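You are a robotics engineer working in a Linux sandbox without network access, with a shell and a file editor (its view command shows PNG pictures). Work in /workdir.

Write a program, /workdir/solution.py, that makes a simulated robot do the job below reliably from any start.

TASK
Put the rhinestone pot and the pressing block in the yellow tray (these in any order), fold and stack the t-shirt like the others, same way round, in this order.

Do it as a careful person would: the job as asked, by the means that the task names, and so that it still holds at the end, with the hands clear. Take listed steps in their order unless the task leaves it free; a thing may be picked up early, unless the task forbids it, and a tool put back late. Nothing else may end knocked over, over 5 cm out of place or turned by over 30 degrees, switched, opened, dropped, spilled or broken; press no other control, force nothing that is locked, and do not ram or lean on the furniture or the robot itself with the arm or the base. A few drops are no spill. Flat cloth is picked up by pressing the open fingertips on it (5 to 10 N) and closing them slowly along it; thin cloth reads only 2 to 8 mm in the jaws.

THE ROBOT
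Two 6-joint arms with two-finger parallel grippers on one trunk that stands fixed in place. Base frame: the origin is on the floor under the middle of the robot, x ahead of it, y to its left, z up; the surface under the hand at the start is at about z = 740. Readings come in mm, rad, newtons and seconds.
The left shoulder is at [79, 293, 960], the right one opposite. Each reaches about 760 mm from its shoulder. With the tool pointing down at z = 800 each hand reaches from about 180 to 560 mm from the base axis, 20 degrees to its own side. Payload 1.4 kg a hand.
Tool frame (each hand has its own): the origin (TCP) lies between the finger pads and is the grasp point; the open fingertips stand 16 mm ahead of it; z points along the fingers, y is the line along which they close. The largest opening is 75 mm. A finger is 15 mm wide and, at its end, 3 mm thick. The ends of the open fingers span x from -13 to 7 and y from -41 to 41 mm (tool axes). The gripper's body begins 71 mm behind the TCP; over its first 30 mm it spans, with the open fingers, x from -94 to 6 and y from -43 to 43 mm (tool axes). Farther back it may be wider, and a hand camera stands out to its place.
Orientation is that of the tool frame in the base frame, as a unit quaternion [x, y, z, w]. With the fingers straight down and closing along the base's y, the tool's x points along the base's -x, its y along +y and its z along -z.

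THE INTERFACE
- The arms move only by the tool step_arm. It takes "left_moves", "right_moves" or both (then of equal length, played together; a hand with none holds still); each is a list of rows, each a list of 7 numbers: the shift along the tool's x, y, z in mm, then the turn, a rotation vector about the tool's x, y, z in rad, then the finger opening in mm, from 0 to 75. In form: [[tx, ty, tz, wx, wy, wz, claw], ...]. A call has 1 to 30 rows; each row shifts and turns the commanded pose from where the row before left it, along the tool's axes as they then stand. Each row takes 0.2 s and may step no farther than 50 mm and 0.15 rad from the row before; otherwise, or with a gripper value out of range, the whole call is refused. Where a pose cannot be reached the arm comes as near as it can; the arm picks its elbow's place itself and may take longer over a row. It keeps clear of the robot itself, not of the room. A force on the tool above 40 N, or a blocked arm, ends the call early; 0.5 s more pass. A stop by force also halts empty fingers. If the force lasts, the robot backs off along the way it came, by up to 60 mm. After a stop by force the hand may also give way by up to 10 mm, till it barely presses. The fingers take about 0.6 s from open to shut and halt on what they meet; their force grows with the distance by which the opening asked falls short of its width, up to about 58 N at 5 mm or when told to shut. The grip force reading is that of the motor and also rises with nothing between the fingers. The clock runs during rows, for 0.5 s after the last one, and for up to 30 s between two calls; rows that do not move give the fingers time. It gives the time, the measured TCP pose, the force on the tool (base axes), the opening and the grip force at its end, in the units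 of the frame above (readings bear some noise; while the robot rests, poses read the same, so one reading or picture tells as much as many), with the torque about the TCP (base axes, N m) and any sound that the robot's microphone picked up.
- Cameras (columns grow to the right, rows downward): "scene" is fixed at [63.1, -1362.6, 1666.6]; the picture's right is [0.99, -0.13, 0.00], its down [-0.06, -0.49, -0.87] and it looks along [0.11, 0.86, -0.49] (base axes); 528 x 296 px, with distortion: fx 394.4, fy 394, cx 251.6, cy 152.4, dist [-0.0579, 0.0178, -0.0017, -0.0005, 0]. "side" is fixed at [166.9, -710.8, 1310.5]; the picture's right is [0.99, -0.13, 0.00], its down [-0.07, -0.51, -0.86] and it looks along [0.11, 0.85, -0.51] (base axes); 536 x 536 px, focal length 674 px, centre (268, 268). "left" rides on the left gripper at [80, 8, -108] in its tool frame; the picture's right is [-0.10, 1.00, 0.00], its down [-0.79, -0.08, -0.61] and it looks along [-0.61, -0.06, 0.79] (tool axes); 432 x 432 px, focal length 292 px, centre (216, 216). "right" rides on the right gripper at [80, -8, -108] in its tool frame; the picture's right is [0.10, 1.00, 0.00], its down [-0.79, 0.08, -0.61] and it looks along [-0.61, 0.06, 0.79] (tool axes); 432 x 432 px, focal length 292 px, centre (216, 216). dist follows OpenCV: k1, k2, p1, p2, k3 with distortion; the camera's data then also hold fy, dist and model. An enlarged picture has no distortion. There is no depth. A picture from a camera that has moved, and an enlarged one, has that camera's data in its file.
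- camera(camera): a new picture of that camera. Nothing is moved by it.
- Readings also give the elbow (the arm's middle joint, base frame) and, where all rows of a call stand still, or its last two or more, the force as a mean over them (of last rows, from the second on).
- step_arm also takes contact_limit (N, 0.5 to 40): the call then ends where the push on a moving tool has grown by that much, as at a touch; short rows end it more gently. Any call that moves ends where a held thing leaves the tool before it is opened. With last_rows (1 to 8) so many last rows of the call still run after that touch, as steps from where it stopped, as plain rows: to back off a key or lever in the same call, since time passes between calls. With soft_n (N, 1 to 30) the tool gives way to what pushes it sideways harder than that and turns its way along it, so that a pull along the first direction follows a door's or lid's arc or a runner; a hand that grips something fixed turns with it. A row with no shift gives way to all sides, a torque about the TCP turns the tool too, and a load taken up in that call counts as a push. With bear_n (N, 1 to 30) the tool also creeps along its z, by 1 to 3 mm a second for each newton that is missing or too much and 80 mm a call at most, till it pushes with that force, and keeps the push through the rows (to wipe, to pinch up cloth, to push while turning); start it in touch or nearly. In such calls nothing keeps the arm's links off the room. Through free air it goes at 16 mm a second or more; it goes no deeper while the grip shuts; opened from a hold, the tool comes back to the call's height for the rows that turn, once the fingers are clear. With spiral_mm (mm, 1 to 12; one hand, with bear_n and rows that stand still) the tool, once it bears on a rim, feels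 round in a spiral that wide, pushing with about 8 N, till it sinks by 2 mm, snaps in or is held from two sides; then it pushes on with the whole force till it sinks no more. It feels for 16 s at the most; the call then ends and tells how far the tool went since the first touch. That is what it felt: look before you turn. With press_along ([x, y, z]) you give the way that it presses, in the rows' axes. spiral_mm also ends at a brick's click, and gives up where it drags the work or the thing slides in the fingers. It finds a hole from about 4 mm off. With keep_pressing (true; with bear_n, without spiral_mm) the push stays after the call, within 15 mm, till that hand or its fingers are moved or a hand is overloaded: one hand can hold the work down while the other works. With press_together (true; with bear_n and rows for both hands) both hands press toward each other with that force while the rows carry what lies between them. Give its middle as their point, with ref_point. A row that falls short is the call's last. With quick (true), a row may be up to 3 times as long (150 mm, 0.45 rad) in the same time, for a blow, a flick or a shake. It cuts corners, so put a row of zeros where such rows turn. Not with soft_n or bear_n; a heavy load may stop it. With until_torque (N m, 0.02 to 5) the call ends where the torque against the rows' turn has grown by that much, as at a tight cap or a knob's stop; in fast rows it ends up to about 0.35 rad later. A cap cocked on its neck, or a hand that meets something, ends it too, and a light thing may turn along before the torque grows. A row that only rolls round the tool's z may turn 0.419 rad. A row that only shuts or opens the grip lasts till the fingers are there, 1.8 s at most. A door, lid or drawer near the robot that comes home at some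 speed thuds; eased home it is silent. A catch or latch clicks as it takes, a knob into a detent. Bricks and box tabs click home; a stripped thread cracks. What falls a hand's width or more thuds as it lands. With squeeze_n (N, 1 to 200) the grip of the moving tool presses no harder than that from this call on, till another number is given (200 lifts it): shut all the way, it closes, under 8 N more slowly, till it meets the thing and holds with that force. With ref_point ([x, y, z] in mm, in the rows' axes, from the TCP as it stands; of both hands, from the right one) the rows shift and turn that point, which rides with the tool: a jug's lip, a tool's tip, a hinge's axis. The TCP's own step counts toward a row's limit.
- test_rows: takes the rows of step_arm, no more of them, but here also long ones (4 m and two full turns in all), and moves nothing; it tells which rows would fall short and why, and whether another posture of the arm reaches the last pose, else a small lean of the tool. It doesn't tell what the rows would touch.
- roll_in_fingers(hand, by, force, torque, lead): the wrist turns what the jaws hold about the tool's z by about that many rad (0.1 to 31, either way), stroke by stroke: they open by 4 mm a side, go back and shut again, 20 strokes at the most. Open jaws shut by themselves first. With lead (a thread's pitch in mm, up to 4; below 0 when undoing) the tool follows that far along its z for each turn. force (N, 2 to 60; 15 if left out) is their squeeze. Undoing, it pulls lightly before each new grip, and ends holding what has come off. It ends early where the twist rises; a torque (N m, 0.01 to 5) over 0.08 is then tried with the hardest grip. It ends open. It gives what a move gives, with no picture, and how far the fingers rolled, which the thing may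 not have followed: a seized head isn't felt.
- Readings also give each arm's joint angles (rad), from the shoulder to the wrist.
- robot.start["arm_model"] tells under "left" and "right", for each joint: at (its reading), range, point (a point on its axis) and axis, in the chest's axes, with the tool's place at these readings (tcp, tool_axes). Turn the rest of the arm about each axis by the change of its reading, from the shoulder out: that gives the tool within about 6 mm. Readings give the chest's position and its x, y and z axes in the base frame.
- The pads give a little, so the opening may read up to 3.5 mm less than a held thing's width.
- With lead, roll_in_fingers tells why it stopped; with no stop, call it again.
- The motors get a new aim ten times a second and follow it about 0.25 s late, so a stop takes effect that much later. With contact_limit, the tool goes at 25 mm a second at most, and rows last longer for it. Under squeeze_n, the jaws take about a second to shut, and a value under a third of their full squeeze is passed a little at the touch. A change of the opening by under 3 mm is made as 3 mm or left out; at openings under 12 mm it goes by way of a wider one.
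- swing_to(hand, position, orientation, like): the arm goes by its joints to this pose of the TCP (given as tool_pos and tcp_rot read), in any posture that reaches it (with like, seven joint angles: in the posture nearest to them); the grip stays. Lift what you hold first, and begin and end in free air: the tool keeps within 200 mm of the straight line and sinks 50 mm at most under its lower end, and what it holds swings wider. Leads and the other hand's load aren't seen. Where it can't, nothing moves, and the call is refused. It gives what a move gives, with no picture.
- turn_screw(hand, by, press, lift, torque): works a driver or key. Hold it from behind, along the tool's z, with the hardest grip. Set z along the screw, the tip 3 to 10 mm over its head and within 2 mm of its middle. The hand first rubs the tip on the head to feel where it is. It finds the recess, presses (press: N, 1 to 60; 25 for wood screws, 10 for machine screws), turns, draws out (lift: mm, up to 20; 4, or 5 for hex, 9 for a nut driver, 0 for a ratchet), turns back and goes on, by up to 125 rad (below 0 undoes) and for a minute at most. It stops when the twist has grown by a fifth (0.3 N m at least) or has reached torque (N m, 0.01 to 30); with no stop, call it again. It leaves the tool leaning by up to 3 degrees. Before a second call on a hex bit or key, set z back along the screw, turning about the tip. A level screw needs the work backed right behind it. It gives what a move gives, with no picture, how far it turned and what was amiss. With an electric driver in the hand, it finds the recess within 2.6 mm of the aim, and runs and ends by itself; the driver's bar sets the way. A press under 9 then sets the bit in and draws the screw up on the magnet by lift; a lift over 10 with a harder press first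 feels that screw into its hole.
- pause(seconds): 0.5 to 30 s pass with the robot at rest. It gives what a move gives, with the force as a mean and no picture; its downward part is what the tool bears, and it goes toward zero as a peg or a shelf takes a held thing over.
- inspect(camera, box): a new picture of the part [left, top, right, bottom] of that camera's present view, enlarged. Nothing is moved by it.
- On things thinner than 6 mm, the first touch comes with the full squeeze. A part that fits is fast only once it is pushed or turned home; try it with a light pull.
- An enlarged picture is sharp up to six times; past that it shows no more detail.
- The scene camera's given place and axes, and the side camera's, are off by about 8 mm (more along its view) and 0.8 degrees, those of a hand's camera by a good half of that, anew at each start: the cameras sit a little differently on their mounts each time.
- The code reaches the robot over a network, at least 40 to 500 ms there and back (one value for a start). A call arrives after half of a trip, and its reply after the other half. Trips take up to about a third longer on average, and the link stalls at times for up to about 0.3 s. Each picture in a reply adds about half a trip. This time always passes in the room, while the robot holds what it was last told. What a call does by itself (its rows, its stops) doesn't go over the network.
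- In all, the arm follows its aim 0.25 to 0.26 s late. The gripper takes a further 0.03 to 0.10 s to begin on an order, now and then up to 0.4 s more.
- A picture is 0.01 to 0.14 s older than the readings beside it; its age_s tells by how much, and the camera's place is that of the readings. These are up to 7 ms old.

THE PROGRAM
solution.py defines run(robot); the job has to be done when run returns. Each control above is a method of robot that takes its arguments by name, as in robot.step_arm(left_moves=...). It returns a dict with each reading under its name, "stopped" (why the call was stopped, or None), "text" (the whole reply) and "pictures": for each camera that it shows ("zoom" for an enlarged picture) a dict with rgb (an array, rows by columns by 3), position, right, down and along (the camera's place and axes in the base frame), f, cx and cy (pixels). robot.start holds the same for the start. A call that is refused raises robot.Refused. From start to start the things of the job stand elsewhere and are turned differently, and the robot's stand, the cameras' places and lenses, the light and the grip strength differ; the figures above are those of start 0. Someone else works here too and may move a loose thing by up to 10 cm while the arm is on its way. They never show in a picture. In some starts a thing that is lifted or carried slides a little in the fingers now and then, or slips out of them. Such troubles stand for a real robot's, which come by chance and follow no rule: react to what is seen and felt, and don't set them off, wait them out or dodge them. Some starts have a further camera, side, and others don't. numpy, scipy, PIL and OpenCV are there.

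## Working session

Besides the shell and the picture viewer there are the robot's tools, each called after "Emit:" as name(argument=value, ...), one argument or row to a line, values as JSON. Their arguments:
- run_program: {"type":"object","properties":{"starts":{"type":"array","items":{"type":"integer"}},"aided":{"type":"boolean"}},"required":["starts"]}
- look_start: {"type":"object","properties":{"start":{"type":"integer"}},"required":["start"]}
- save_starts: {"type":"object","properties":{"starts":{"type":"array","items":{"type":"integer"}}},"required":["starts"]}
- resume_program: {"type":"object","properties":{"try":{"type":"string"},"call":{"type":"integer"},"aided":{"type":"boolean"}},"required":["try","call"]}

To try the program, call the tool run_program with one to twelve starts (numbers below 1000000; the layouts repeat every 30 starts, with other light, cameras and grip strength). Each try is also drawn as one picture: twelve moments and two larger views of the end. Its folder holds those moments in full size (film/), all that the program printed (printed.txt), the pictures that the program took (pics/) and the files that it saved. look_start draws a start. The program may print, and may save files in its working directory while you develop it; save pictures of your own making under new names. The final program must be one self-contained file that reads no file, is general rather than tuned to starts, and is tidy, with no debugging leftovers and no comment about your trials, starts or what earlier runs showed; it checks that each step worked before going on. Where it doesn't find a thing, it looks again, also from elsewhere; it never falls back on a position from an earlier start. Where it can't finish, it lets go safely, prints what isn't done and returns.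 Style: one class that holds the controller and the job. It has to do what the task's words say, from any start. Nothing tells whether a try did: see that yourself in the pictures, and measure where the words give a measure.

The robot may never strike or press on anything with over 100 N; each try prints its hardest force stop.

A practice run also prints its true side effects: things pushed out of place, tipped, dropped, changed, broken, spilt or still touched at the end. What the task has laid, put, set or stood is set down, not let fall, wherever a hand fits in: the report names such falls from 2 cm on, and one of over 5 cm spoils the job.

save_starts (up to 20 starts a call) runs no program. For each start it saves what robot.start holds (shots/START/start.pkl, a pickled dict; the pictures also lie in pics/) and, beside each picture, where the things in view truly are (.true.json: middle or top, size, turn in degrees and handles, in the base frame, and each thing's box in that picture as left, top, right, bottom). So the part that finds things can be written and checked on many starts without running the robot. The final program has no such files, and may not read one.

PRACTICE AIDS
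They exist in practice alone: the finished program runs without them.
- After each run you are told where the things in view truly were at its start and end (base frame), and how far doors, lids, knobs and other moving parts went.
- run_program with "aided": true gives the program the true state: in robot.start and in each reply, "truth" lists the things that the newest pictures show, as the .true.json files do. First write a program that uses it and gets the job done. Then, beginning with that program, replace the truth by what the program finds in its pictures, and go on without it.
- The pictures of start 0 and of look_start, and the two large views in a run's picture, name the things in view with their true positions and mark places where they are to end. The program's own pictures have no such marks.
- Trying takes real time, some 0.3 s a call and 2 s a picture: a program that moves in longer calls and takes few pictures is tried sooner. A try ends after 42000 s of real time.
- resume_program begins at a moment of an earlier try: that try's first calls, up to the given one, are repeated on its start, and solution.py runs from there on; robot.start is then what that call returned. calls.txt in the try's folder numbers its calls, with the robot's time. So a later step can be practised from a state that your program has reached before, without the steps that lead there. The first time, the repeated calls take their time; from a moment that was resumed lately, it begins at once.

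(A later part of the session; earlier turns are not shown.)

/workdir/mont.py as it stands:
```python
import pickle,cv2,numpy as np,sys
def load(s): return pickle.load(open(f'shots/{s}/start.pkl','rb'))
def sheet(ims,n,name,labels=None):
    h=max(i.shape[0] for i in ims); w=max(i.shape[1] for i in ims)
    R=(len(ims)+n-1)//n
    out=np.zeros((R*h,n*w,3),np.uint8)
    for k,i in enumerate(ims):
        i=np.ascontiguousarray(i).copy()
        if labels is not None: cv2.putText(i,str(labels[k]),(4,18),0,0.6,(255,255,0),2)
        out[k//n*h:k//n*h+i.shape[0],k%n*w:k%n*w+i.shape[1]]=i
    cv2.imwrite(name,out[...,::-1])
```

View /workdir/m0.png

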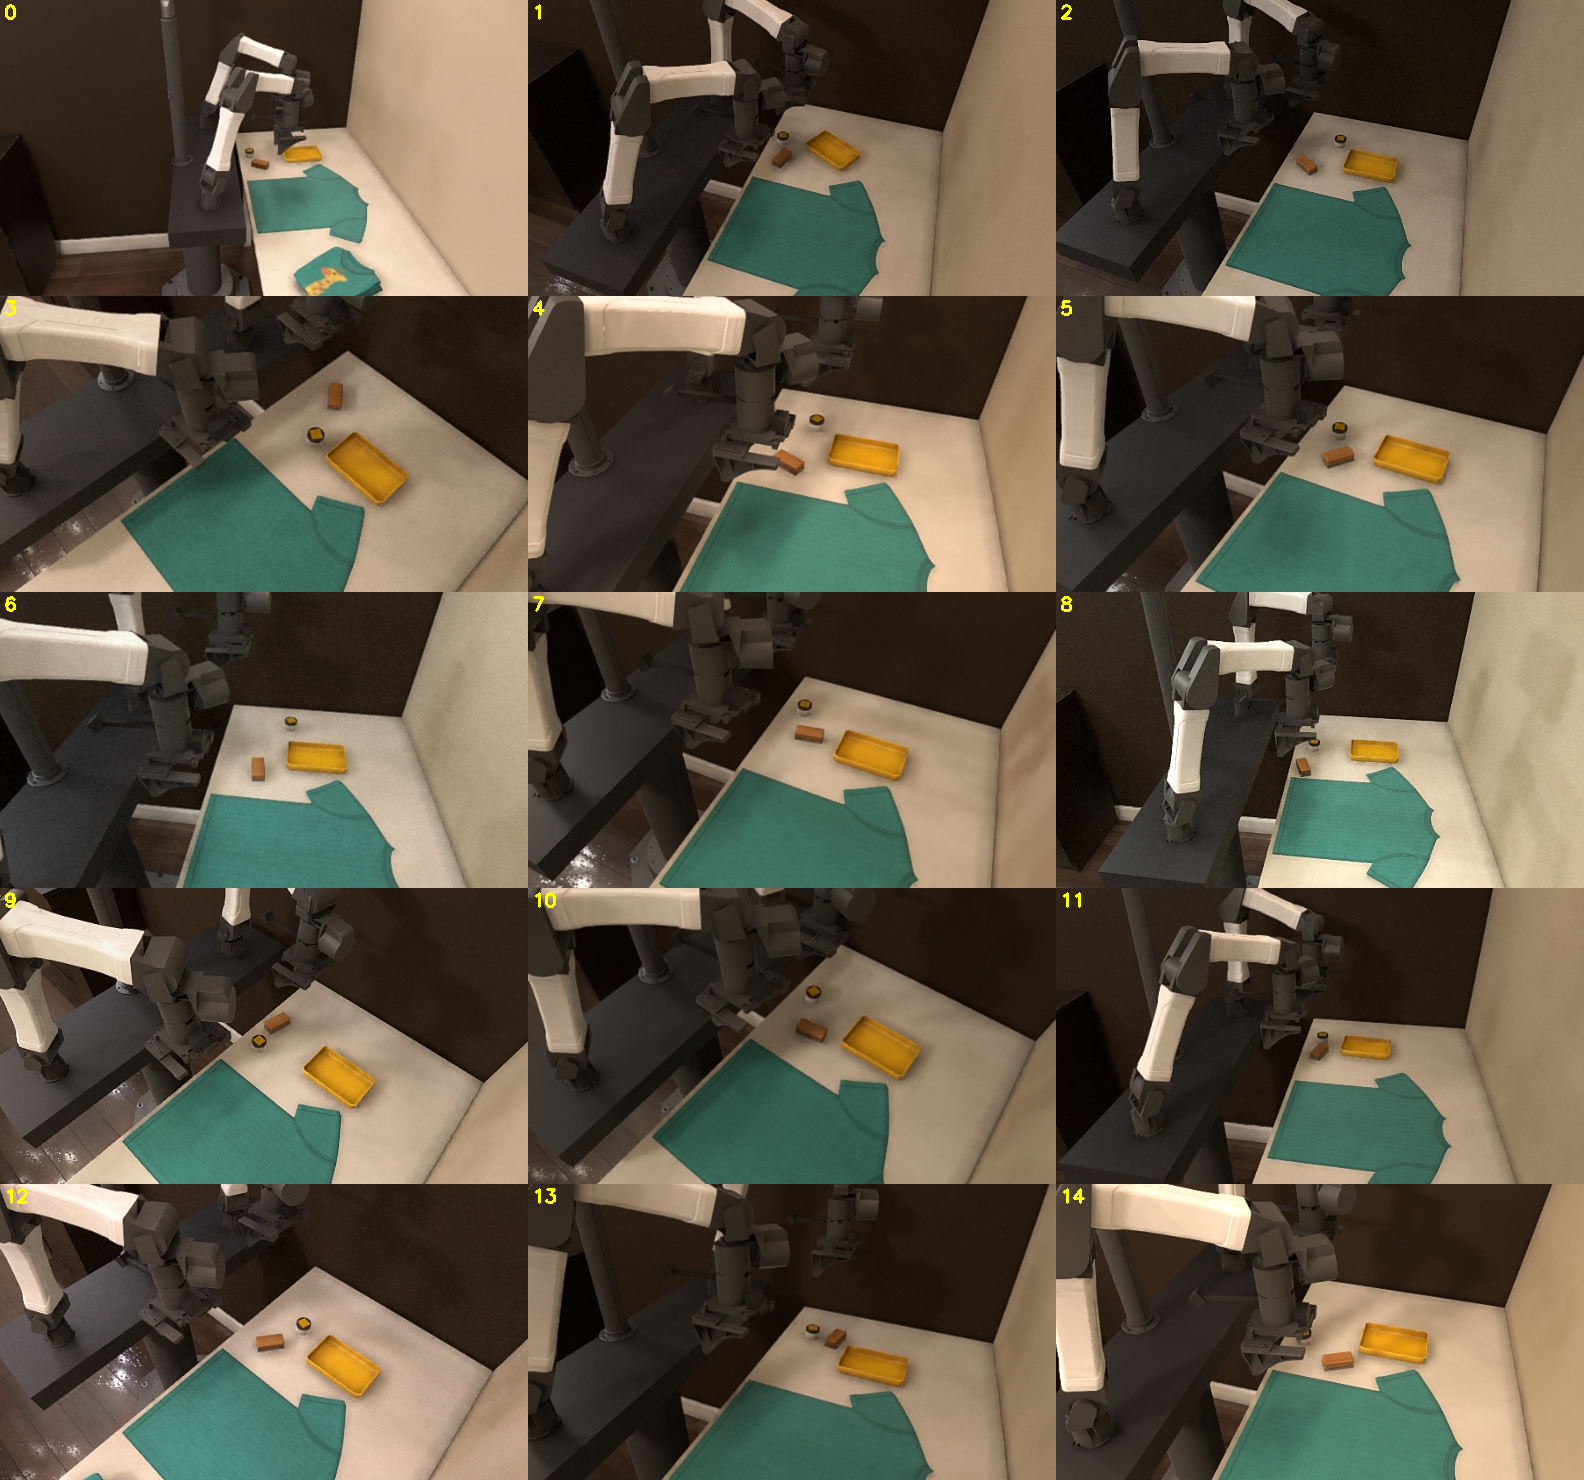

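View /workdir/m15.png

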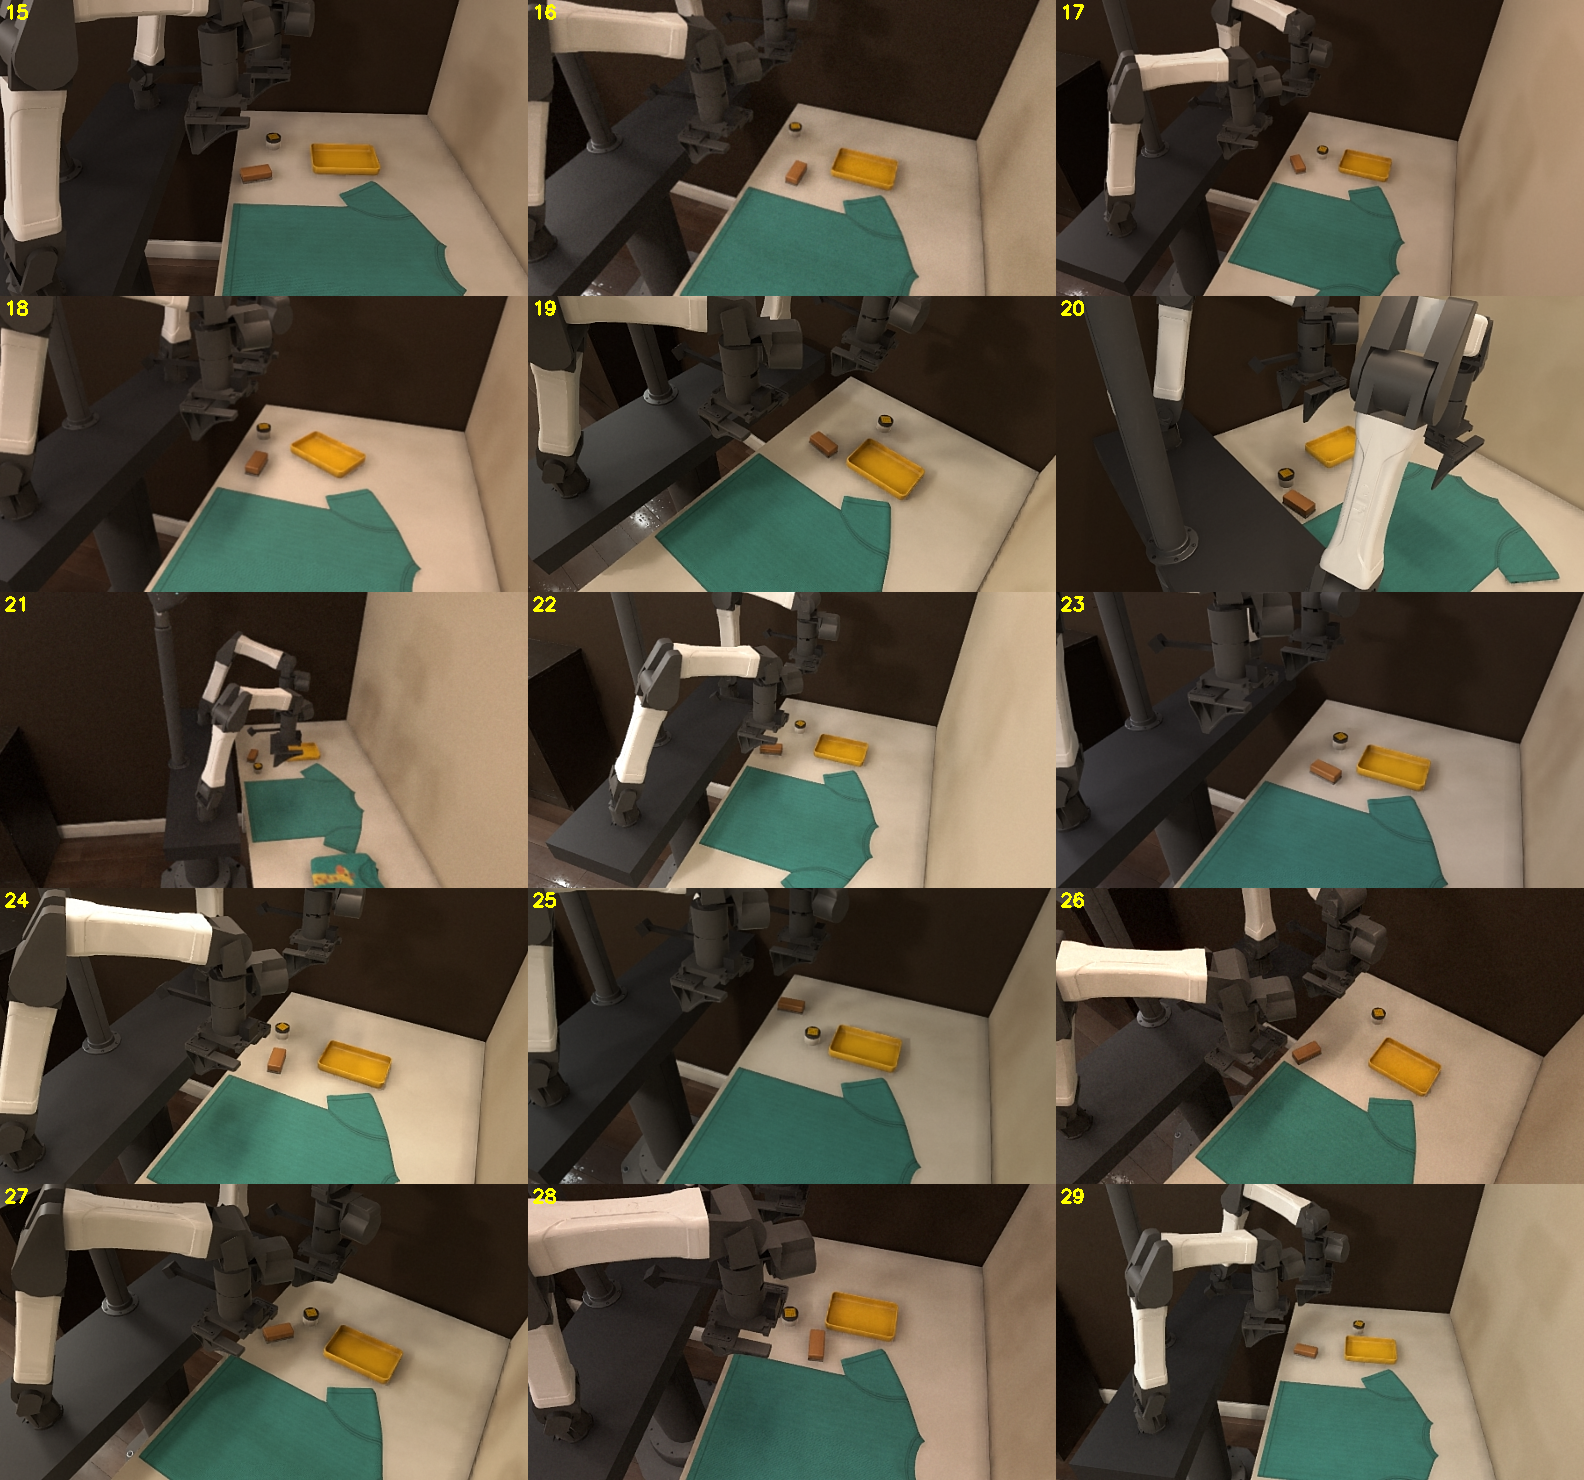

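```bash
cd /workdir; python3 -c "
from mont import *
S=range(12)
sheet([cv2.resize(load(s)['pictures']['side']['rgb'],(400,400)) for s in S],4,f'm0.png',list(S))
import json,glob
for s in range(40):
    for f in glob.glob(f'shots/{s}/pics/*.true.json'):
        for x in json.load(open(f))['things']:
            if 'fold' in x['name'] or 'pile' in x['name']: print(s,f,x)
for s in range(0,12):
    p=load(s)['pictures']
    print(s,p['side']['position'],p['side']['along'],p['side']['f'],p['scene']['f'],p['scene']['dist'],p['left']['f'],p['right']['f'])
"
```

```text
14 shots/14/pics/000_side.true.json {'name': 'folded teal t-shirt', 'centre': [446.0, -502.0, 771.0], 'size': [189.0, 229.0, 21.0], 'yaw': -72.0, 'tilt': 0, 'foot_top_z': [761.0, 782.0], 'box': [293, 416, 400, 497]}
14 shots/14/pics/000_scene.true.json {'name': 'folded teal t-shirt', 'centre': [446.0, -502.0, 771.0], 'size': [189.0, 229.0, 21.0], 'yaw': -72.0, 'tilt': 0, 'foot_top_z': [761.0, 782.0]}
14 shots/14/pics/000_right.true.json {'name': 'folded teal t-shirt', 'centre': [446.0, -502.0, 771.0], 'size': [189.0, 229.0, 21.0], 'yaw': -72.0, 'tilt': 0, 'foot_top_z': [761.0, 782.0]}
14 shots/14/pics/000_left.true.json {'name': 'folded teal t-shirt', 'centre': [446.0, -502.0, 771.0], 'size': [189.0, 229.0, 21.0], 'yaw': -72.0, 'tilt': 0, 'foot_top_z': [761.0, 782.0]}
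0 [ 166.9 -710.8 1310.5] [ 0.113   0.851  -0.5128] 674.2 394.4 [-0.0579  0.0178 -0.0017 -0.0005  0.    ] 291.7 291.7
1 [ 223.1  -71.5 1738. ] [ 0.1524  0.3039 -0.9404] 603.2 394.4 [-0.0579  0.0178 -0.0017 -0.0005  0.    ] 291.7 291.7
2 [  328.5 -1566.1  2148.3] [ 0.0622  0.7899 -0.6101] 736.3 394.4 [-0.0579  0.0178 -0.0017 -0.0005  0.    ] 291.7 291.7
3 [ 643.2 -683.2 2179.6] [-0.1923  0.5258 -0.8286] 736.3 394.4 [-0.0579  0.0178 -0.0017 -0.0005  0.    ] 291.7 291.7
4 [  625.2 -1052.6  1852.7] [-0.1791  0.7627 -0.6214] 736.3 394.4 [-0.0579  0.0178 -0.0017 -0.0005  0.    ] 291.7 291.7
5 [  -81.2 -1237.9  1714.5] [ 0.2496  0.8251 -0.5069] 736.3 394.4 [-0.0579  0.0178 -0.0017 -0.0005  0.    ] 291.7 291.7
6 [ 125.6 -869.2 2030.4] [ 0.1848  0.6738 -0.7154] 736.3 332.5 [-0.0579  0.0178 -0.0017 -0.0005  0.    ] 291.7 291.7
7 [  427.9 -1169.8  1900.2] [ 0.0116  0.7593 -0.6506] 736.3 371.4 [-0.0579  0.0178 -0.0017 -0.0005  0.    ] 291.7 291.7
8 [  -49.8 -1210.3  1753.9] [ 0.2218  0.8233 -0.5225] 736.3 394.4 [-0.0579  0.0178 -0.0017 -0.0005  0.    ] 291.7 291.7
9 [ 241.5  167.5 1735.4] [ 0.1354 -0.1094 -0.9847] 522.9 353.2 [-0.0579  0.0178 -0.0017 -0.0005  0.    ] 291.7 291.7
10 [ 204.4 -856.9 1669.8] [ 0.1174  0.7597 -0.6396] 736.3 394.4 [-0.0579  0.0178 -0.0017 -0.0005  0.    ] 291.7 291.7
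11 [  693.7 -1694.5  1916.1] [-0.1485  0.8582 -0.4914] 736.3 394.4 [-0.0579  0.0178 -0.0017 -0.0005  0.    ] 291.7 291.7
```

View /workdir/m0.png

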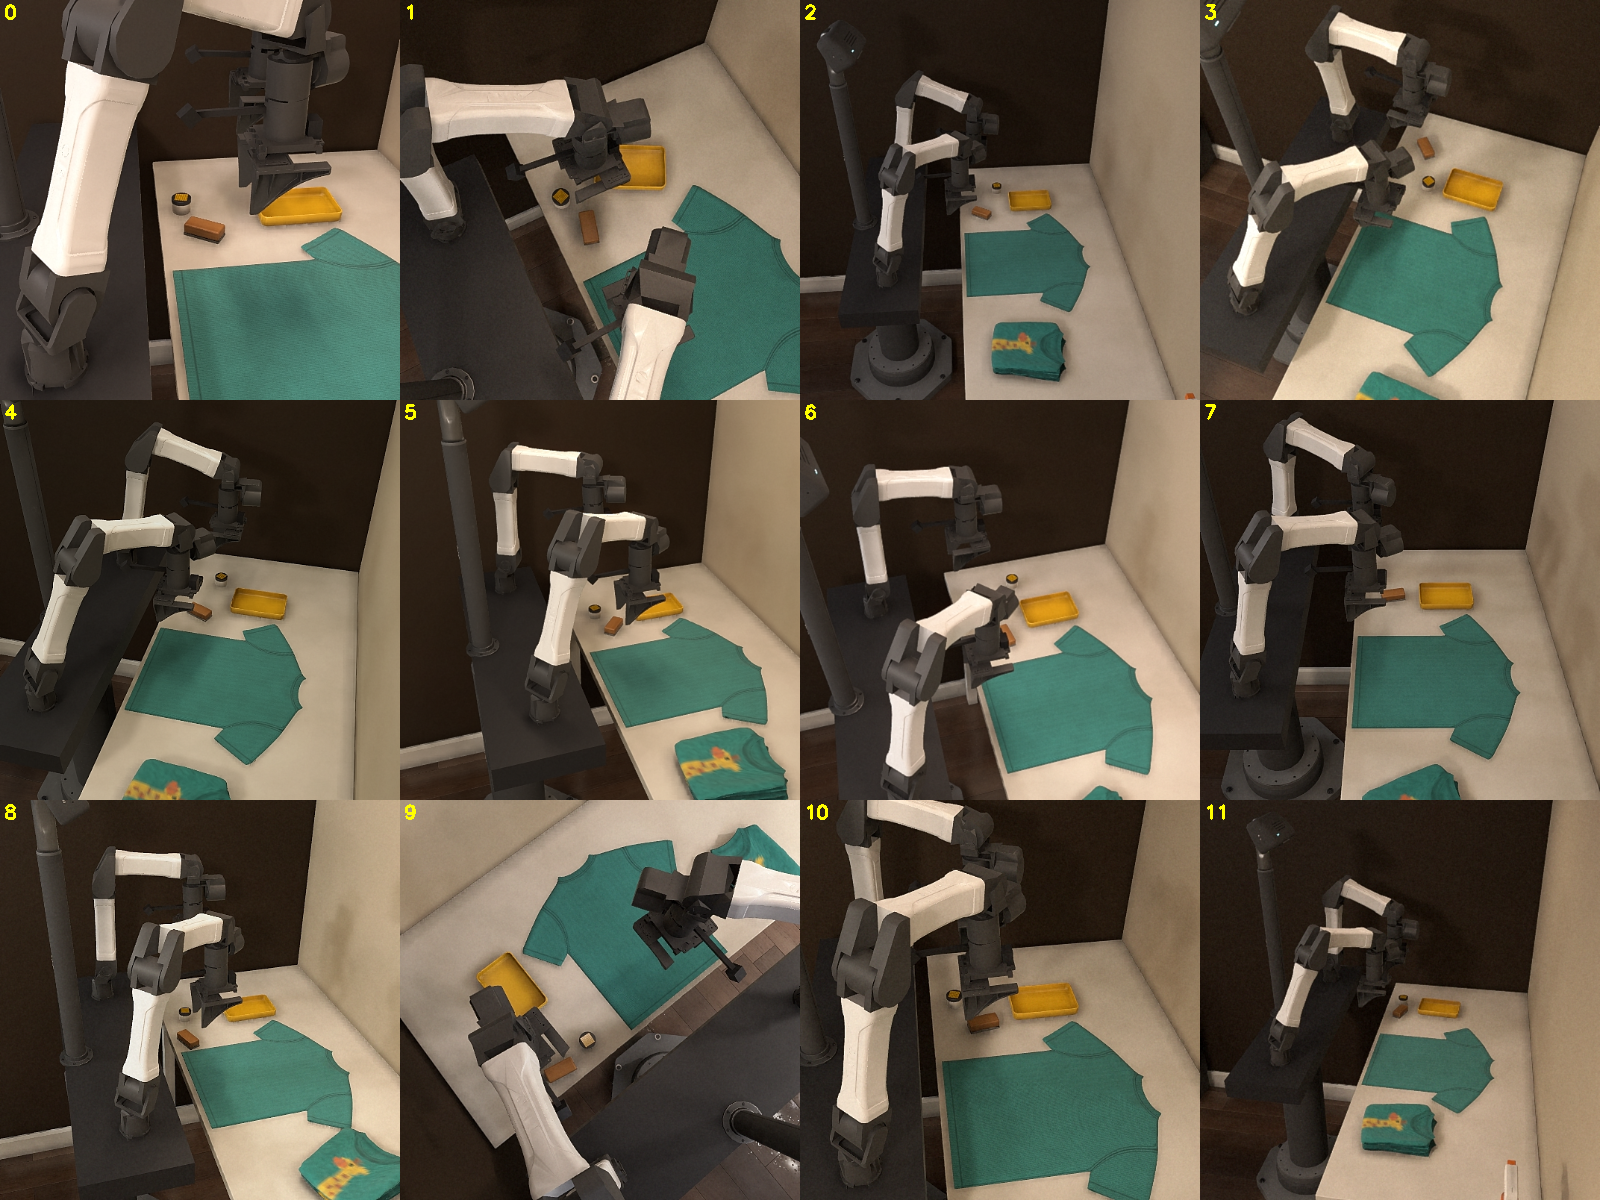

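Emit:
look_start(
  start=14,
)

```text
clock: 0.0
left_tool_pos: [293.2, 165.2, 987.0]
left_tcp_rot: [0.002, 1.0, 0.003, 0.006]
left_ft_force: [0.6, -0.9, 0.2]
left_moment: [-0.02, -0.01, -0.01]
left_width: 75.1
left_finger_force: 0.1
left_joint angles: [0.459, 0.131, 0.0, 1.656, 1.347, 1.583, 0.456]
left_elbow: [108.9, 276.1, 1222.1]
right_tool_pos: [310.8, -122.2, 951.5]
right_tcp_rot: [-0.004, 1.0, 0.0, 0.003]
right_ft_force: [0.5, -0.3, -0.3]
right_moment: [0.04, 0.02, 0.0]
right_width: 75.1
right_finger_force: 0.2
right_joint angles: [0.545, 0.274, 0.0, 1.623, 1.237, 1.574, 0.536]
right_elbow: [138.0, -252.0, 1214.0]
chest position: [-0.1, 0.0, 960.1]
chest axes: [[1.0, 0.0, 0.0], [0.0, 1.0, 0.0], [0.0, 0.0, 1.0]]
pictures: runs/003_start14/pics/000_scene.png, runs/003_start14/pics/000_right.png, runs/003_start14/pics/000_left.png, runs/003_start14/pics/000_side.png
```

View /workdir/runs/003_start14/pics/000_side.png

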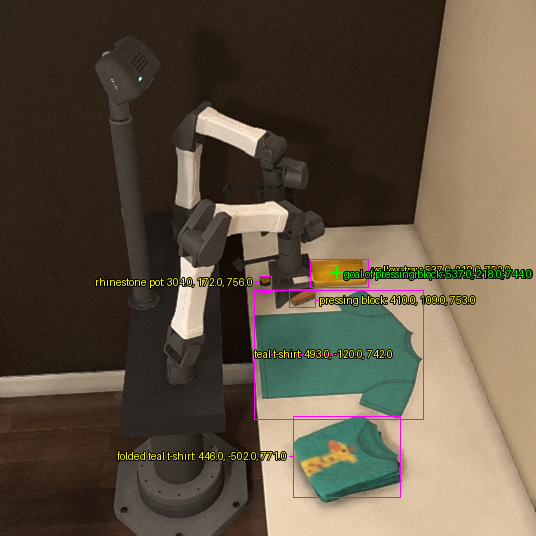

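```bash
cd /workdir; cat > kin.py <<'E'
import numpy as np
from scipy.spatial.transform import Rotation as Rot
J=[0,1,3,4,5,6]
def rv(v): return Rot.from_rotvec(v).as_matrix()
class Arm:
    def __init__(s,m,chest=(0,0,960)):
        s.at=np.array(m['at'])[J]; s.rng=np.array(m['range'])[J]
        s.pt=np.array(m['point'])[J]+chest; s.ax=np.array(m['axis'])[J]; s.ax/=np.linalg.norm(s.ax,axis=1)[:,None]
        s.tcp=np.array(m['tcp'])+chest; s.R=Rot.from_matrix(np.array(m['tool_axes']).T).as_matrix()
    def fk(s,q):
        R=np.eye(3); t=np.zeros(3); P=[];A=[]
        for i in range(6):
            P.append(R@s.pt[i]+t);A.append(R@s.ax[i])
            Ri=rv(s.ax[i]*(q[i]-s.at[i])); t=t+R@(s.pt[i]-Ri@s.pt[i]); R=R@Ri
        return R@s.tcp+t,R@s.R,np.array(P),np.array(A)
    def ik(s,p,R,q=None,n=40):
        q=(s.at if q is None else q).copy()
        for _ in range(n):
            p0,R0,P,A=s.fk(q)
            e=np.r_[p-p0,200*Rot.from_matrix(R@R0.T).as_rotvec()]
            if np.linalg.norm(e)<0.3: break
            Jm=np.vstack([np.cross(A,p0-P).T,200*A.T])
            d=np.linalg.solve(Jm.T@Jm+100*np.eye(6),Jm.T@e)
            q=np.clip(q+d*min(1,.4/np.abs(d).max()),s.rng[:,0],s.rng[:,1])
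        return q,np.linalg.norm(e)
def tool(yaw=0,tilt=0):
    return rv([0,0,yaw])@rv([0,-tilt,0])@np.diag([-1.,1,-1])
E
python3 -c "
from kin import *
from mont import *
import json
d=load(0)
for h in ('left','right'):
  a=Arm(d['arm_model'][h])
  p,R,P,A=a.fk(np.array([0,0,np.pi/2,np.pi/2,np.pi/2,0]));print(p.round(1),R.round(3),P.round(1),A.round(3),sep='\n')
a=Arm(d['arm_model']['right'])
for tilt in (0,10,20,30,40,50):
  for z in (750,850,950):
    ok=[r for r in range(80,800,10) if a.ik(np.array([60+r,-300,z]),tool(0,np.radians(tilt)))[1]<1]
    print(tilt,z,min(ok),max(ok))
for s in (30,31,32):
    print([ (x['name'],x.get('centre')) for x in json.load(open(f'shots/{s}/pics/000_scene.true.json'))['things']])
"
```

```text
[ 280.9  300.  1043.7]
[[-1.  0.  0.]
 [ 0.  1. -0.]
 [-0. -0. -1.]]
[[  60.   300.   919.1]
 [  80.   300.   960. ]
 [  80.   300.  1224. ]
 [ 324.9  299.9 1284. ]
 [ 364.5  299.9 1210. ]
 [ 325.   300.  1174.7]]
[[ 0.  0. -1.]
 [ 0.  1.  0.]
 [ 0.  1.  0.]
 [ 0.  1.  0.]
 [ 1. -0.  0.]
 [-0.  0.  1.]]
[ 280.9 -300.  1043.7]
[[-1. -0. -0.]
 [-0.  1. -0.]
 [ 0. -0. -1.]]
[[  60.  -300.   919.1]
 [  80.  -299.9  960. ]
 [  80.  -300.  1224. ]
 [ 325.  -299.9 1284.1]
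 [ 364.4 -300.  1210. ]
 [ 325.  -300.  1174.8]]
[[ 0.  0.  1.]
 [-0.  1.  0.]
 [-0.  1. -0.]
 [-0.  1.  0.]
 [-1. -0.  0.]
 [ 0. -0. -1.]]
0 750 80 490
0 850 80 470
0 950 80 410
10 750 100 530
10 850 80 510
10 950 80 470
20 750 140 570
20 850 80 560
20 950 80 520
30 750 190 610
30 850 80 600
30 950 80 570
40 750 230 650
40 850 120 640
40 950 80 610
50 750 260 690
50 850 210 680
50 950 100 660
[('rhinestone pot', [247.0, 198.0, 756.0]), ('yellow tray', None), ('pressing block', [283.0, 103.0, 753.0]), ('teal t-shirt', [443.0, -170.0, 742.0]), ('yellow tray', [487.0, 168.0, 752.0])]
[('rhinestone pot', [299.0, 292.0, 756.0]), ('yellow tray', None), ('pressing block', [327.0, 201.0, 753.0]), ('teal t-shirt', [493.0, -70.0, 742.0]), ('yellow tray', [482.0, 294.0, 752.0])]
[('rhinestone pot', [457.0, 309.0, 756.0]), ('yellow tray', None), ('pressing block', [384.0, 151.0, 753.0]), ('teal t-shirt', [543.0, -120.0, 742.0]), ('yellow tray', [587.0, 218.0, 752.0])]
```

```bash
cd /workdir; cat > dev.py <<'E'
import time,pickle
from scipy.spatial.transform import Slerp
class Dev:
    def __init__(s,robot):
        s.robot=robot; s.r=robot.start; s.n=0
        s.cmd={h:s.pose(h) for h in ('left','right')}
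        s.w={h:min(75,s.r[h+'_width']) for h in ('left','right')}
        s.t0=time.time()
    def pose(s,h): return np.array(s.r[h+'_tool_pos'],float),Rot.from_quat(s.r[h+'_tcp_rot']).as_matrix()
    def rows(s,h,way,n_list):
        p,R=s.cmd[h]; w=s.w[h]; out=[]
        for (p1,R1,w1),n in zip(way,n_list):
            p1=p if p1 is None else np.array(p1,float); R1=R if R1 is None else R1; w1=w if w1 is None else w1
            v=Rot.from_matrix(R.T@R1).as_rotvec()/n; d=(p1-p)/n
            for k in range(n):
                out.append([*(R.T@d),*v,w+(w1-w)*(k+1)/n]); R=R@rv(v)
            p=p1;w=w1
        return out,(p,R),w
    def go(s,step=30,turn=.12,n=None,tag='',**k):
        ways={h:k.pop(h) for h in ('left','right') if h in k}
        ways={h:(w if isinstance(w,list) else [w]) for h,w in ways.items()}
        N=[1]*len(next(iter(ways.values())))
        for h,way in ways.items():
            p,R=s.cmd[h]
            for i,(p1,R1,w1) in enumerate(way):
                p1=p if p1 is None else np.array(p1,float); R1=R if R1 is None else R1
                N[i]=max(N[i],int(np.ceil(np.linalg.norm(p1-p)/step)),int(np.ceil(Rot.from_matrix(R.T@R1).magnitude()/turn)),n or 1)
                p,R=p1,R1
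        rows={}
        for h,way in ways.items(): rows[h],s.cmd[h],s.w[h]=s.rows(h,way,N)
        T=sum(N)
        for a in range(0,T,30):
            s.r=s.robot.step_arm(**{h+'_moves':[[float(x) for x in r] for r in rows[h][a:a+30]] for h in rows},**k)
            if s.r['stopped']: break
        s.log(tag,ways)
        return s.r
    def log(s,tag,hs=('left','right')):
        for h in hs:
            p,R=s.pose(h)
            print(f"[{time.time()-s.t0:.0f}s c{s.r['clock']}] {tag} {h} p{p} err{(p-s.cmd[h][0]).round(1)} rot{np.degrees(Rot.from_matrix(R@s.cmd[h][1].T).as_rotvec()).round(1)} F{s.r[h+'_ft_force']} w{s.r[h+'_width']} g{s.r[h+'_finger_force']} stop={s.r['stopped']} pics={list(s.r.get('pictures',{}))}")
    def snap(s,cam,tag=''):
        r=s.robot.camera(camera=cam); s.n+=1
        pickle.dump(r,open(f'{s.n:02d}_{cam}{tag}.pkl','wb'))
        return r
    def shirt(s,r=None):
        for x in (r or s.r).get('truth',[]) :
            if x['name']=='teal t-shirt': return x
E
cat > t.py <<'E'
def run(robot):
    d=Dev(robot)
    print(robot.start.keys()); print(robot.start['truth'])
    D=np.radians
    d.go(right=([330,-480,1000],tool(0,D(0)),75),tag='look')
    print(d.r['text']); print(d.r.keys())
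    d.snap('right')
    d.go(right=([450,-480,950],tool(0,D(-25)),75),tag='look2')
    d.snap('right')
    print(robot.test_rows(left_moves=[[0,0,100,0,0,0,75]])['text'])
    # pinch hem corner
    d.go(left=([290,20,800],tool(0,0),40),tag='above')
    d.go(left=([290,20,775],tool(0,0),40),tag='above')
    d.snap('left')
    d.go(left=(None,None,40),n=8,bear_n=7,tag='bear')
    print(d.r['text'])
    d.go(left=(None,None,0),n=8,bear_n=7,tag='close')
    print(d.r['text'])
    d.go(left=(None,None,0),n=3,tag='hold')
    d.snap('left');d.snap('side')
    d.go(left=(d.cmd['left'][0]+[0,0,60],None,0),tag='lift')
    print(d.r['text'])
    d.snap('left');print(d.snap('side')['truth']);d.snap('scene')
    d.go(left=(d.cmd['left'][0]+[0,-100,-30],None,0),tag='over')
    d.snap('scene')
    d.go(left=(None,None,40),n=4,tag='open')
    d.go(left=(d.cmd['left'][0]+[0,0,100],None,40),tag='up')
    print(d.snap('scene')['truth']);d.snap('left')
E
cat kin.py dev.py t.py > solution.py
```

```text
(no output)
```

Emit:
run_program(
  starts=[14],
  aided=true,
)

```text
start 14: the program ran to its end; ended at 25 s after 23 calls; force stops 0; side effects: none; picture: runs/004_start14/film.png
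truly, at the start (base frame, mm): rhinestone pot middle [304.0, 172.0, 756.0], turned -69.0 degrees; yellow tray top [537.0, 218.0, 744.0], turned -90.0 degrees; pressing block middle [410.0, 109.0, 753.0], turned -154.0 degrees; teal t-shirt middle [493.0, -120.0, 742.0], its own corners (two of the hem, then the upper outer ends) [[262.0, -287.0, 742.0], [262.0, 46.0, 742.0], [608.0, 132.0, 743.0], [608.0, -372.0, 743.0]], the middle of its top edge [696.0, -120.0, 742.0], 100% lying open; yellow tray middle [537.0, 218.0, 752.0], turned -90.0 degrees; folded teal t-shirt middle [446.0, -502.0, 771.0], turned -72.0 degrees
truly, at the end (base frame, mm): rhinestone pot middle [304.0, 172.0, 756.0], turned -69.0 degrees; yellow tray top [537.0, 218.0, 744.0], turned -90.0 degrees; pressing block middle [410.0, 109.0, 753.0], turned -154.0 degrees; teal t-shirt middle [474.0, -123.0, 744.0], its own corners (two of the hem, then the upper outer ends) [[240.0, -263.0, 742.0], [262.0, -72.0, 754.0], [540.0, 104.0, 742.0], [585.0, -361.0, 742.0]], the middle of its top edge [679.0, -111.0, 742.0], 87% lying open; folded teal t-shirt middle [446.0, -502.0, 771.0], turned -72.0 degrees; folded teal t-shirt middle [459.0, -502.0, 750.0], turned -74.0 degrees; yellow tray middle [537.0, 218.0, 752.0], turned -90.0 degrees
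'pressing block', 'centre': [410.0, 109.0, 753.0], 'size': [75.0, 36.0, 26.0], 'yaw': -154.0, 'tilt': 0, 'foot_top_z': [740.0, 766.0]}, {'name': 'teal t-shirt', 'centre': [478.0, -108.0, 745.0], 'corners': [[260.0, 36.0, 772.0], [241.0, -262.0, 742.0], [586.0, -362.0, 743.0], [593.0, 139.0, 742.0]], 'top_z': 791.0, 'own_corners': [[241.0, -262.0, 742.0], [260.0, 36.0, 772.0], [593.0, 139.0, 742.0], [586.0, -362.0, 743.0]], 'lies_open': 1.0, 'neck': [681.0, -112.0, 742.0]}, {'name': 'folded teal t-shirt', 'centre': [446.0, -502.0, 771.0], 'size': [189.0, 229.0, 21.0], 'yaw': -72.0, 'tilt': 0, 'foot_top_z': [761.0, 782.0]}, {'name': 'folded teal t-shirt', 'centre': [459.0, -502.0, 750.0], 'size': [189.0, 229.0, 21.0], 'yaw': -74.0, 'tilt': 0, 'foot_top_z': [738.0, 762.0]}, {'name': 'yellow tray', 'centre': [537.0, 218.0, 752.0], 'size': [110.0, 170.0, 24.0], 'yaw': -90.0, 'tilt': 0, 'foot_top_z': [740.0, 764.0]}]
[103s c21.6] over left p[294.6 -82.3 781.2] err[  4.6  -2.3 -23.8] rot[-1.7 -0.9 -0.6] F[-1.1, 2.3, -0.8] w3.2 g50.8 stop=None pics=[]
[114s c23.4] open left p[292.9 -81.2 781.4] err[  2.9  -1.2 -23.6] rot[-1.  -0.3 -0.1] F[-1.4, 1.6, 0.3] w40.1 g0.1 stop=None pics=[]
[117s c24.8] up left p[293.9 -83.1 861.2] err[  3.9  -3.1 -43.8] rot[-0.5  0.  -0.2] F[0.3, 0.6, -0.3] w40.1 g0.0 stop=None pics=[]
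[{'name': 'rhinestone pot', 'centre': [304.0, 172.0, 756.0], 'size': [42.0, 42.0, 33.0], 'yaw': -69.0, 'tilt': 0, 'foot_top_z': [740.0, 773.0]}, {'name': 'yellow tray', 'top': [537.0, 218.0, 744.0], 'size': [96.0, 156.0], 'yaw': -90.0}, {'name': 'pressing block', 'centre': [410.0, 109.0, 753.0], 'size': [75.0, 36.0, 26.0], 'yaw': -154.0, 'tilt': 0, 'foot_top_z': [740.0, 766.0]}, {'name': 'teal t-shirt', 'centre': [474.0, -123.0, 744.0], 'corners': [[528.0, 107.0, 743.0], [240.0, -263.0, 742.0], [574.0, -368.0, 743.0], [695.0, -56.0, 742.0]], 'top_z': 769.0, 'own_corners': [[240.0, -263.0, 742.0], [262.0, -72.0, 754.0], [540.0, 104.0, 742.0], [585.0, -361.0, 742.0]], 'lies_open': 0.87, 'neck': [679.0, -111.0, 742.0]}, {'name': 'folded teal t-shirt', 'centre': [446.0, -502.0, 771.0], 'size': [189.0, 229.0, 21.0], 'yaw': -72.0, 'tilt': 0, 'foot_top_z': [761.0, 782.0]}, {'name': 'folded teal t-shirt', 'centre': [459.0, -502.0, 750.0], 'size': [189.0, 229.0, 21.0], 'yaw': -74.0, 'tilt': 0, 'foot_top_z': [738.0, 762.0]}, {'name': 'yellow tray', 'centre': [537.0, 218.0, 752.0], 'size': [110.0, 170.0, 24.0], 'yaw': -90.0, 'tilt': 0, 'foot_top_z': [740.0, 764.0]}]
```

```bash
cd /workdir/runs/004_start14; ls . pics film; cat calls.txt | cut -c1-200; cut -c1-400 printed.txt
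```

```text
.:
01_right.pkl
02_right.pkl
03_left.pkl
04_left.pkl
05_side.pkl
06_left.pkl
07_side.pkl
08_scene.pkl
09_scene.pkl
10_scene.pkl
11_left.pkl
calls.txt
film
film.png
pics
printed.txt
solution.py

film:
00_0s.png
01_7s.png
02_7s.png
03_17s.png
04_17s.png
05_20s.png
06_20s.png
07_22s.png
08_22s.png
09_25s.png
10_25s.png
11_25s.png

pics:
000_left.json
000_left.png
000_right.json
000_right.png
000_scene.json
000_scene.png
000_side.json
000_side.png
002_right.json
002_right.png
004_right.json
004_right.png
009_left.json
009_left.png
014_left.json
014_left.png
015_side.json
015_side.png
017_left.json
017_left.png
018_side.json
018_side.png
019_scene.json
019_scene.png
021_scene.json
021_scene.png
024_scene.json
024_scene.png
025_left.json
025_left.png
1 3.2 s step_arm
2 3.3 s camera
3 4.3 s step_arm
4 4.4 s camera
5 4.5 s test_rows
6 6.8 s step_arm
7 7.5 s step_arm
8 7.6 s camera
9 9.9 s step_arm
10 17.1 s step_arm
11 18.4 s step_arm
12 18.5 s camera
13 18.6 s camera
14 19.7 s step_arm
15 19.9 s camera
16 20.1 s camera
17 20.2 s camera
18 21.6 s step_arm
19 21.8 s camera
20 23.4 s step_arm
21 24.8 s step_arm
22 24.9 s camera
23 25.0 s camera
dict_keys(['stopped', 'text', 'clock', 'left_tool_pos', 'left_tcp_rot', 'left_ft_force', 'left_moment', 'left_width', 'left_finger_force', 'left_joint angles', 'left_elbow', 'right_tool_pos', 'right_tcp_rot', 'right_ft_force', 'right_moment', 'right_width', 'right_finger_force', 'right_joint angles', 'right_elbow', 'chest position', 'chest axes', 'truth', 'pictures', 'arm_model'])
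[{'name': 'rhinestone pot', 'centre': [304.0, 172.0, 756.0], 'size': [42.0, 42.0, 33.0], 'yaw': -69.0, 'tilt': 0, 'foot_top_z': [740.0, 773.0]}, {'name': 'yellow tray', 'top': [537.0, 218.0, 744.0], 'size': [96.0, 156.0], 'yaw': -90.0}, {'name': 'pressing block', 'centre': [410.0, 109.0, 753.0], 'size': [75.0, 36.0, 26.0], 'yaw': -154.0, 'tilt': 0, 'foot_top_z': [740.0, 766.0]}, {'name': 'teal t-s
[2s c3.2] look right p[ 329.8 -478.6  999.3] err[-0.2  1.4 -0.7] rot[-1.3 -0.9 -1.1] F[-0.9, -0.4, -0.6] w75.1 g0.1 stop=None pics=[]
clock: 3.2
left_tool_pos: [293.3, 165.4, 987.0]
left_tcp_rot: [0.002, 1.0, 0.003, 0.006]
left_ft_force: [0.2, 0.0, -0.2]
left_moment: [0.02, -0.01, -0.04]
left_width: 75.1
left_finger_force: 0.1
left_joint angles: [0.459, 0.131, 0.0, 1.656, 1.347, 1.583, 0.456]
left_elbow: [108.9, 276.1, 1222.1]
right_tool_pos: [329.8, -478.6, 999.3]
right_tcp_rot: [0.01, 1.0, -0.011, 0.008]
right_ft_force: [-0.9, -0.4, -0.6]
right_moment: [0.01, -0.01, -0.05]
right_width: 75.1
right_finger_force: 0.1
right_joint angles: [-0.515, 0.328, 0.0, 1.363, 1.426, 1.581, -0.494]
right_elbow: [151.0, -352.0, 1210.2]
right joints allow a turn about the tool's z of: [2.618, -1.571]
chest position: [-0.1, 0.0, 960.1]
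chest axes: [[1.0, 0.0, 0.0], [0.0, 1.0, 0.0], [0.0, 0.0, 1.0]]
dict_keys(['stopped', 'text', 'clock', 'left_tool_pos', 'left_tcp_rot', 'left_ft_force', 'left_moment', 'left_width', 'left_finger_force', 'left_joint angles', 'left_elbow', 'right_tool_pos', 'right_tcp_rot', 'right_ft_force', 'right_moment', 'right_width', 'right_finger_force', 'right_joint angles', 'right_elbow', "right joints allow a turn about the tool's z of", 'chest position', 'chest axes', 
[3s c4.3] look2 right p[ 351.2 -479.1  987.2] err[-98.8   0.9  37.2] rot[  0.5 -21.1   0. ] F[-1.3, 1.1, -1.3] w75.1 g0.0 stop=None pics=[]
every row is in reach
[4s c6.8] above left p[285.9  30.7 801.5] err[-4.1 10.7  1.5] rot[ 1.1  0.9 -0.8] F[-1.0, 0.4, -0.2] w40.0 g0.0 stop=None pics=[]
[5s c7.5] above left p[292.5  22.4 783. ] err[2.5 2.4 8. ] rot[ 0.5  0.1 -0.1] F[-0.5, 0.6, 0.1] w40.0 g0.0 stop=None pics=[]
[13s c9.9] bear left p[296.3  17.9 761. ] err[  6.3  -2.1 -14. ] rot[-0.3 -0.7 -0.1] F[-0.2, 0.4, 1.9] w40.0 g0.0 stop=None pics=[]
clock: 9.9
left_tool_pos: [296.3, 17.9, 761.0]
left_tcp_rot: [0.001, 1.0, -0.003, 0.006]
left_ft_force: [-0.2, 0.4, 1.9]
left_mean force: [0.21, 0.05, 0.84]
left_moment: [0.01, -0.01, -0.05]
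left_width: 40.0
left_finger_force: 0.0
left_joint angles: [0.791, 0.728, 0.0, 1.745, 0.654, 1.576, 0.789]
left_elbow: [198.1, 160.9, 1157.2]
right_tool_pos: [350.6, -479.0, 988.4]
right_tcp_rot: [-0.001, 0.999, 0.003, -0.036]
right_ft_force: [-1.4, 0.3, -0.6]
right_mean force: [-1.61, 0.77, -0.92]
right_moment: [0.01, -0.03, -0.01]
right_width: 75.1
right_finger_force: 0.1
right_joint angles: [-0.48, 0.494, 0.0, 1.189, 1.525, 1.599, -0.48]
right_elbow: [188.9, -367.0, 1191.7]
left joints allow a turn about the tool's z of: [2.967, -1.222]
chest position: [-0.1, 0.0, 960.1]
chest axes: [[1.0, 0.0, 0.0], [0.0, 1.0, 0.0], [0.0, 0.0, 1.0]]
[66s c17.1] close left p[297.4  14.1 760.1] err[  7.4  -5.9 -14.9] rot[-1.4 -1.  -0.2] F[1.1, 0.3, 8.4] w3.2 g51.5 stop=None pics=[]
clock: 17.1
left_tool_pos: [297.4, 14.1, 760.1]
left_tcp_rot: [0.002, 1.0, -0.012, 0.009]
left_ft_force: [1.1, 0.3, 8.4]
left_mean force: [0.33, 0.56, 8.12]
left_moment: [-0.02, -0.01, 0.1]
left_width: 3.2
left_finger_force: 51.5
left_joint angles: [0.792, 0.728, 0.0, 1.749, 0.635, 1.566, 0.789]
left_elbow: [198.1, 160.9, 1157.2]
right_tool_pos: [351.1, -479.1, 988.4]
right_tcp_rot: [-0.001, 0.999, 0.003, -0.036]
right_ft_force: [-2.0, 0.9, -0.7]
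right_mean force: [-1.51, 0.59, -0.84]
right_moment: [-0.02, -0.05, 0.01]
right_width: 75.1
right_finger_force: 0.0
right_joint angles: [-0.478, 0.494, 0.0, 1.187, 1.525, 1.599, -0.48]
right_elbow: [188.9, -367.0, 1191.7]
left joints allow a turn about the tool's z of: [2.967, -1.222]
chest position: [-0.2, 0.0, 960.1]
chest axes: [[1.0, 0.0, 0.0001], [0.0, 1.0, 0.0], [-0.0001, 0.0, 1.0]]
[77s c18.4] hold left p[297.4  14.1 760.2] err[  7.4  -5.9 -14.8] rot[-1.4 -1.  -0.1] F[1.0, 1.1, 8.0] w3.2 g51.0 stop=None pics=[]
[88s c19.7] lift left p[292.5  19.9 795. ] err[  2.5  -0.1 -40. ] rot[-0.5  0.  -0.1] F[-1.2, -0.2, -0.4] w3.2 g51.5 stop=None pics=[]
clock: 19.7
left_tool_pos: [292.5, 19.9, 795.0]
left_tcp_rot: [0.001, 1.0, -0.004, 0.0]
left_ft_force: [-1.2, -0.2, -0.4]
left_moment: [-0.05, 0.01, 0.03]
left_width: 3.2
left_finger_force: 51.5
left_joint angles: [0.791, 0.648, 0.0, 1.73, 0.757, 1.566, 0.789]
left_elbow: [186.0, 173.0, 1169.9]
right_tool_pos: [351.3, -479.1, 988.5]
right_tcp_rot: [-0.001, 0.999, 0.003, -0.035]
right_ft_force: [-1.3, 0.6, 0.3]
right_moment: [0.0, -0.02, 0.01]
right_width: 75.1
right_finger_force: 0.1
right_joint angles: [-0.478, 0.496, 0.0, 1.185, 1.527, 1.599, -0.48]
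right_elbow: [188.9, -367.0, 1191.7]
left joints allow a turn about the tool's z of: [2.967, -1.222]
chest position: [-0.1, 0.0, 960.1]
chest axes: [[1.0, 0.0, 0.0], [0.0, 1.0, 0.0], [0.0, 0.0, 1.0]]
[{'name': 'rhinestone pot', 'centre': [304.0, 172.0, 756.0], 'size': [42.0, 42.0, 33.0], 'yaw': -69.0, 'tilt': 0, 'foot_top_z': [740.0, 773.0]}, {'name': 'yellow tray', 'top': [537.0, 218.0, 744.0], 'size': [96.0, 156.0], 'yaw': -90.0}, {'name': 'pressing block', 'centre': [410.0, 109.0, 753.0], 'size': [75.0, 36.0, 26.0], 'yaw': -154.0, 'tilt': 0, 'foot_top_z': [740.0, 766.0]}, {'name': 'teal t-s
[103s c21.6] over left p[294.6 -82.3 781.2] err[  4.6  -2.3 -23.8] rot[-1.7 -0.9 -0.6] F[-1.1, 2.3, -0.8] w3.2 g50.8 stop=None pics=[]
[114s c23.4] open left p[292.9 -81.2 781.4] err[  2.9  -1.2 -23.6] rot[-1.  -0.3 -0.1] F[-1.4, 1.6, 0.3] w40.1 g0.1 stop=None pics=[]
[117s c24.8] up left p[293.9 -83.1 861.2] err[  3.9  -3.1 -43.8] rot[-0.5  0.  -0.2] F[0.3, 0.6, -0.3] w40.1 g0.0 stop=None pics=[]
[{'name': 'rhinestone pot', 'centre': [304.0, 172.0, 756.0], 'size': [42.0, 42.0, 33.0], 'yaw': -69.0, 'tilt': 0, 'foot_top_z': [740.0, 773.0]}, {'name': 'yellow tray', 'top': [537.0, 218.0, 744.0], 'size': [96.0, 156.0], 'yaw': -90.0}, {'name': 'pressing block', 'centre': [410.0, 109.0, 753.0], 'size': [75.0, 36.0, 26.0], 'yaw': -154.0, 'tilt': 0, 'foot_top_z': [740.0, 766.0]}, {'name': 'teal t-s
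```

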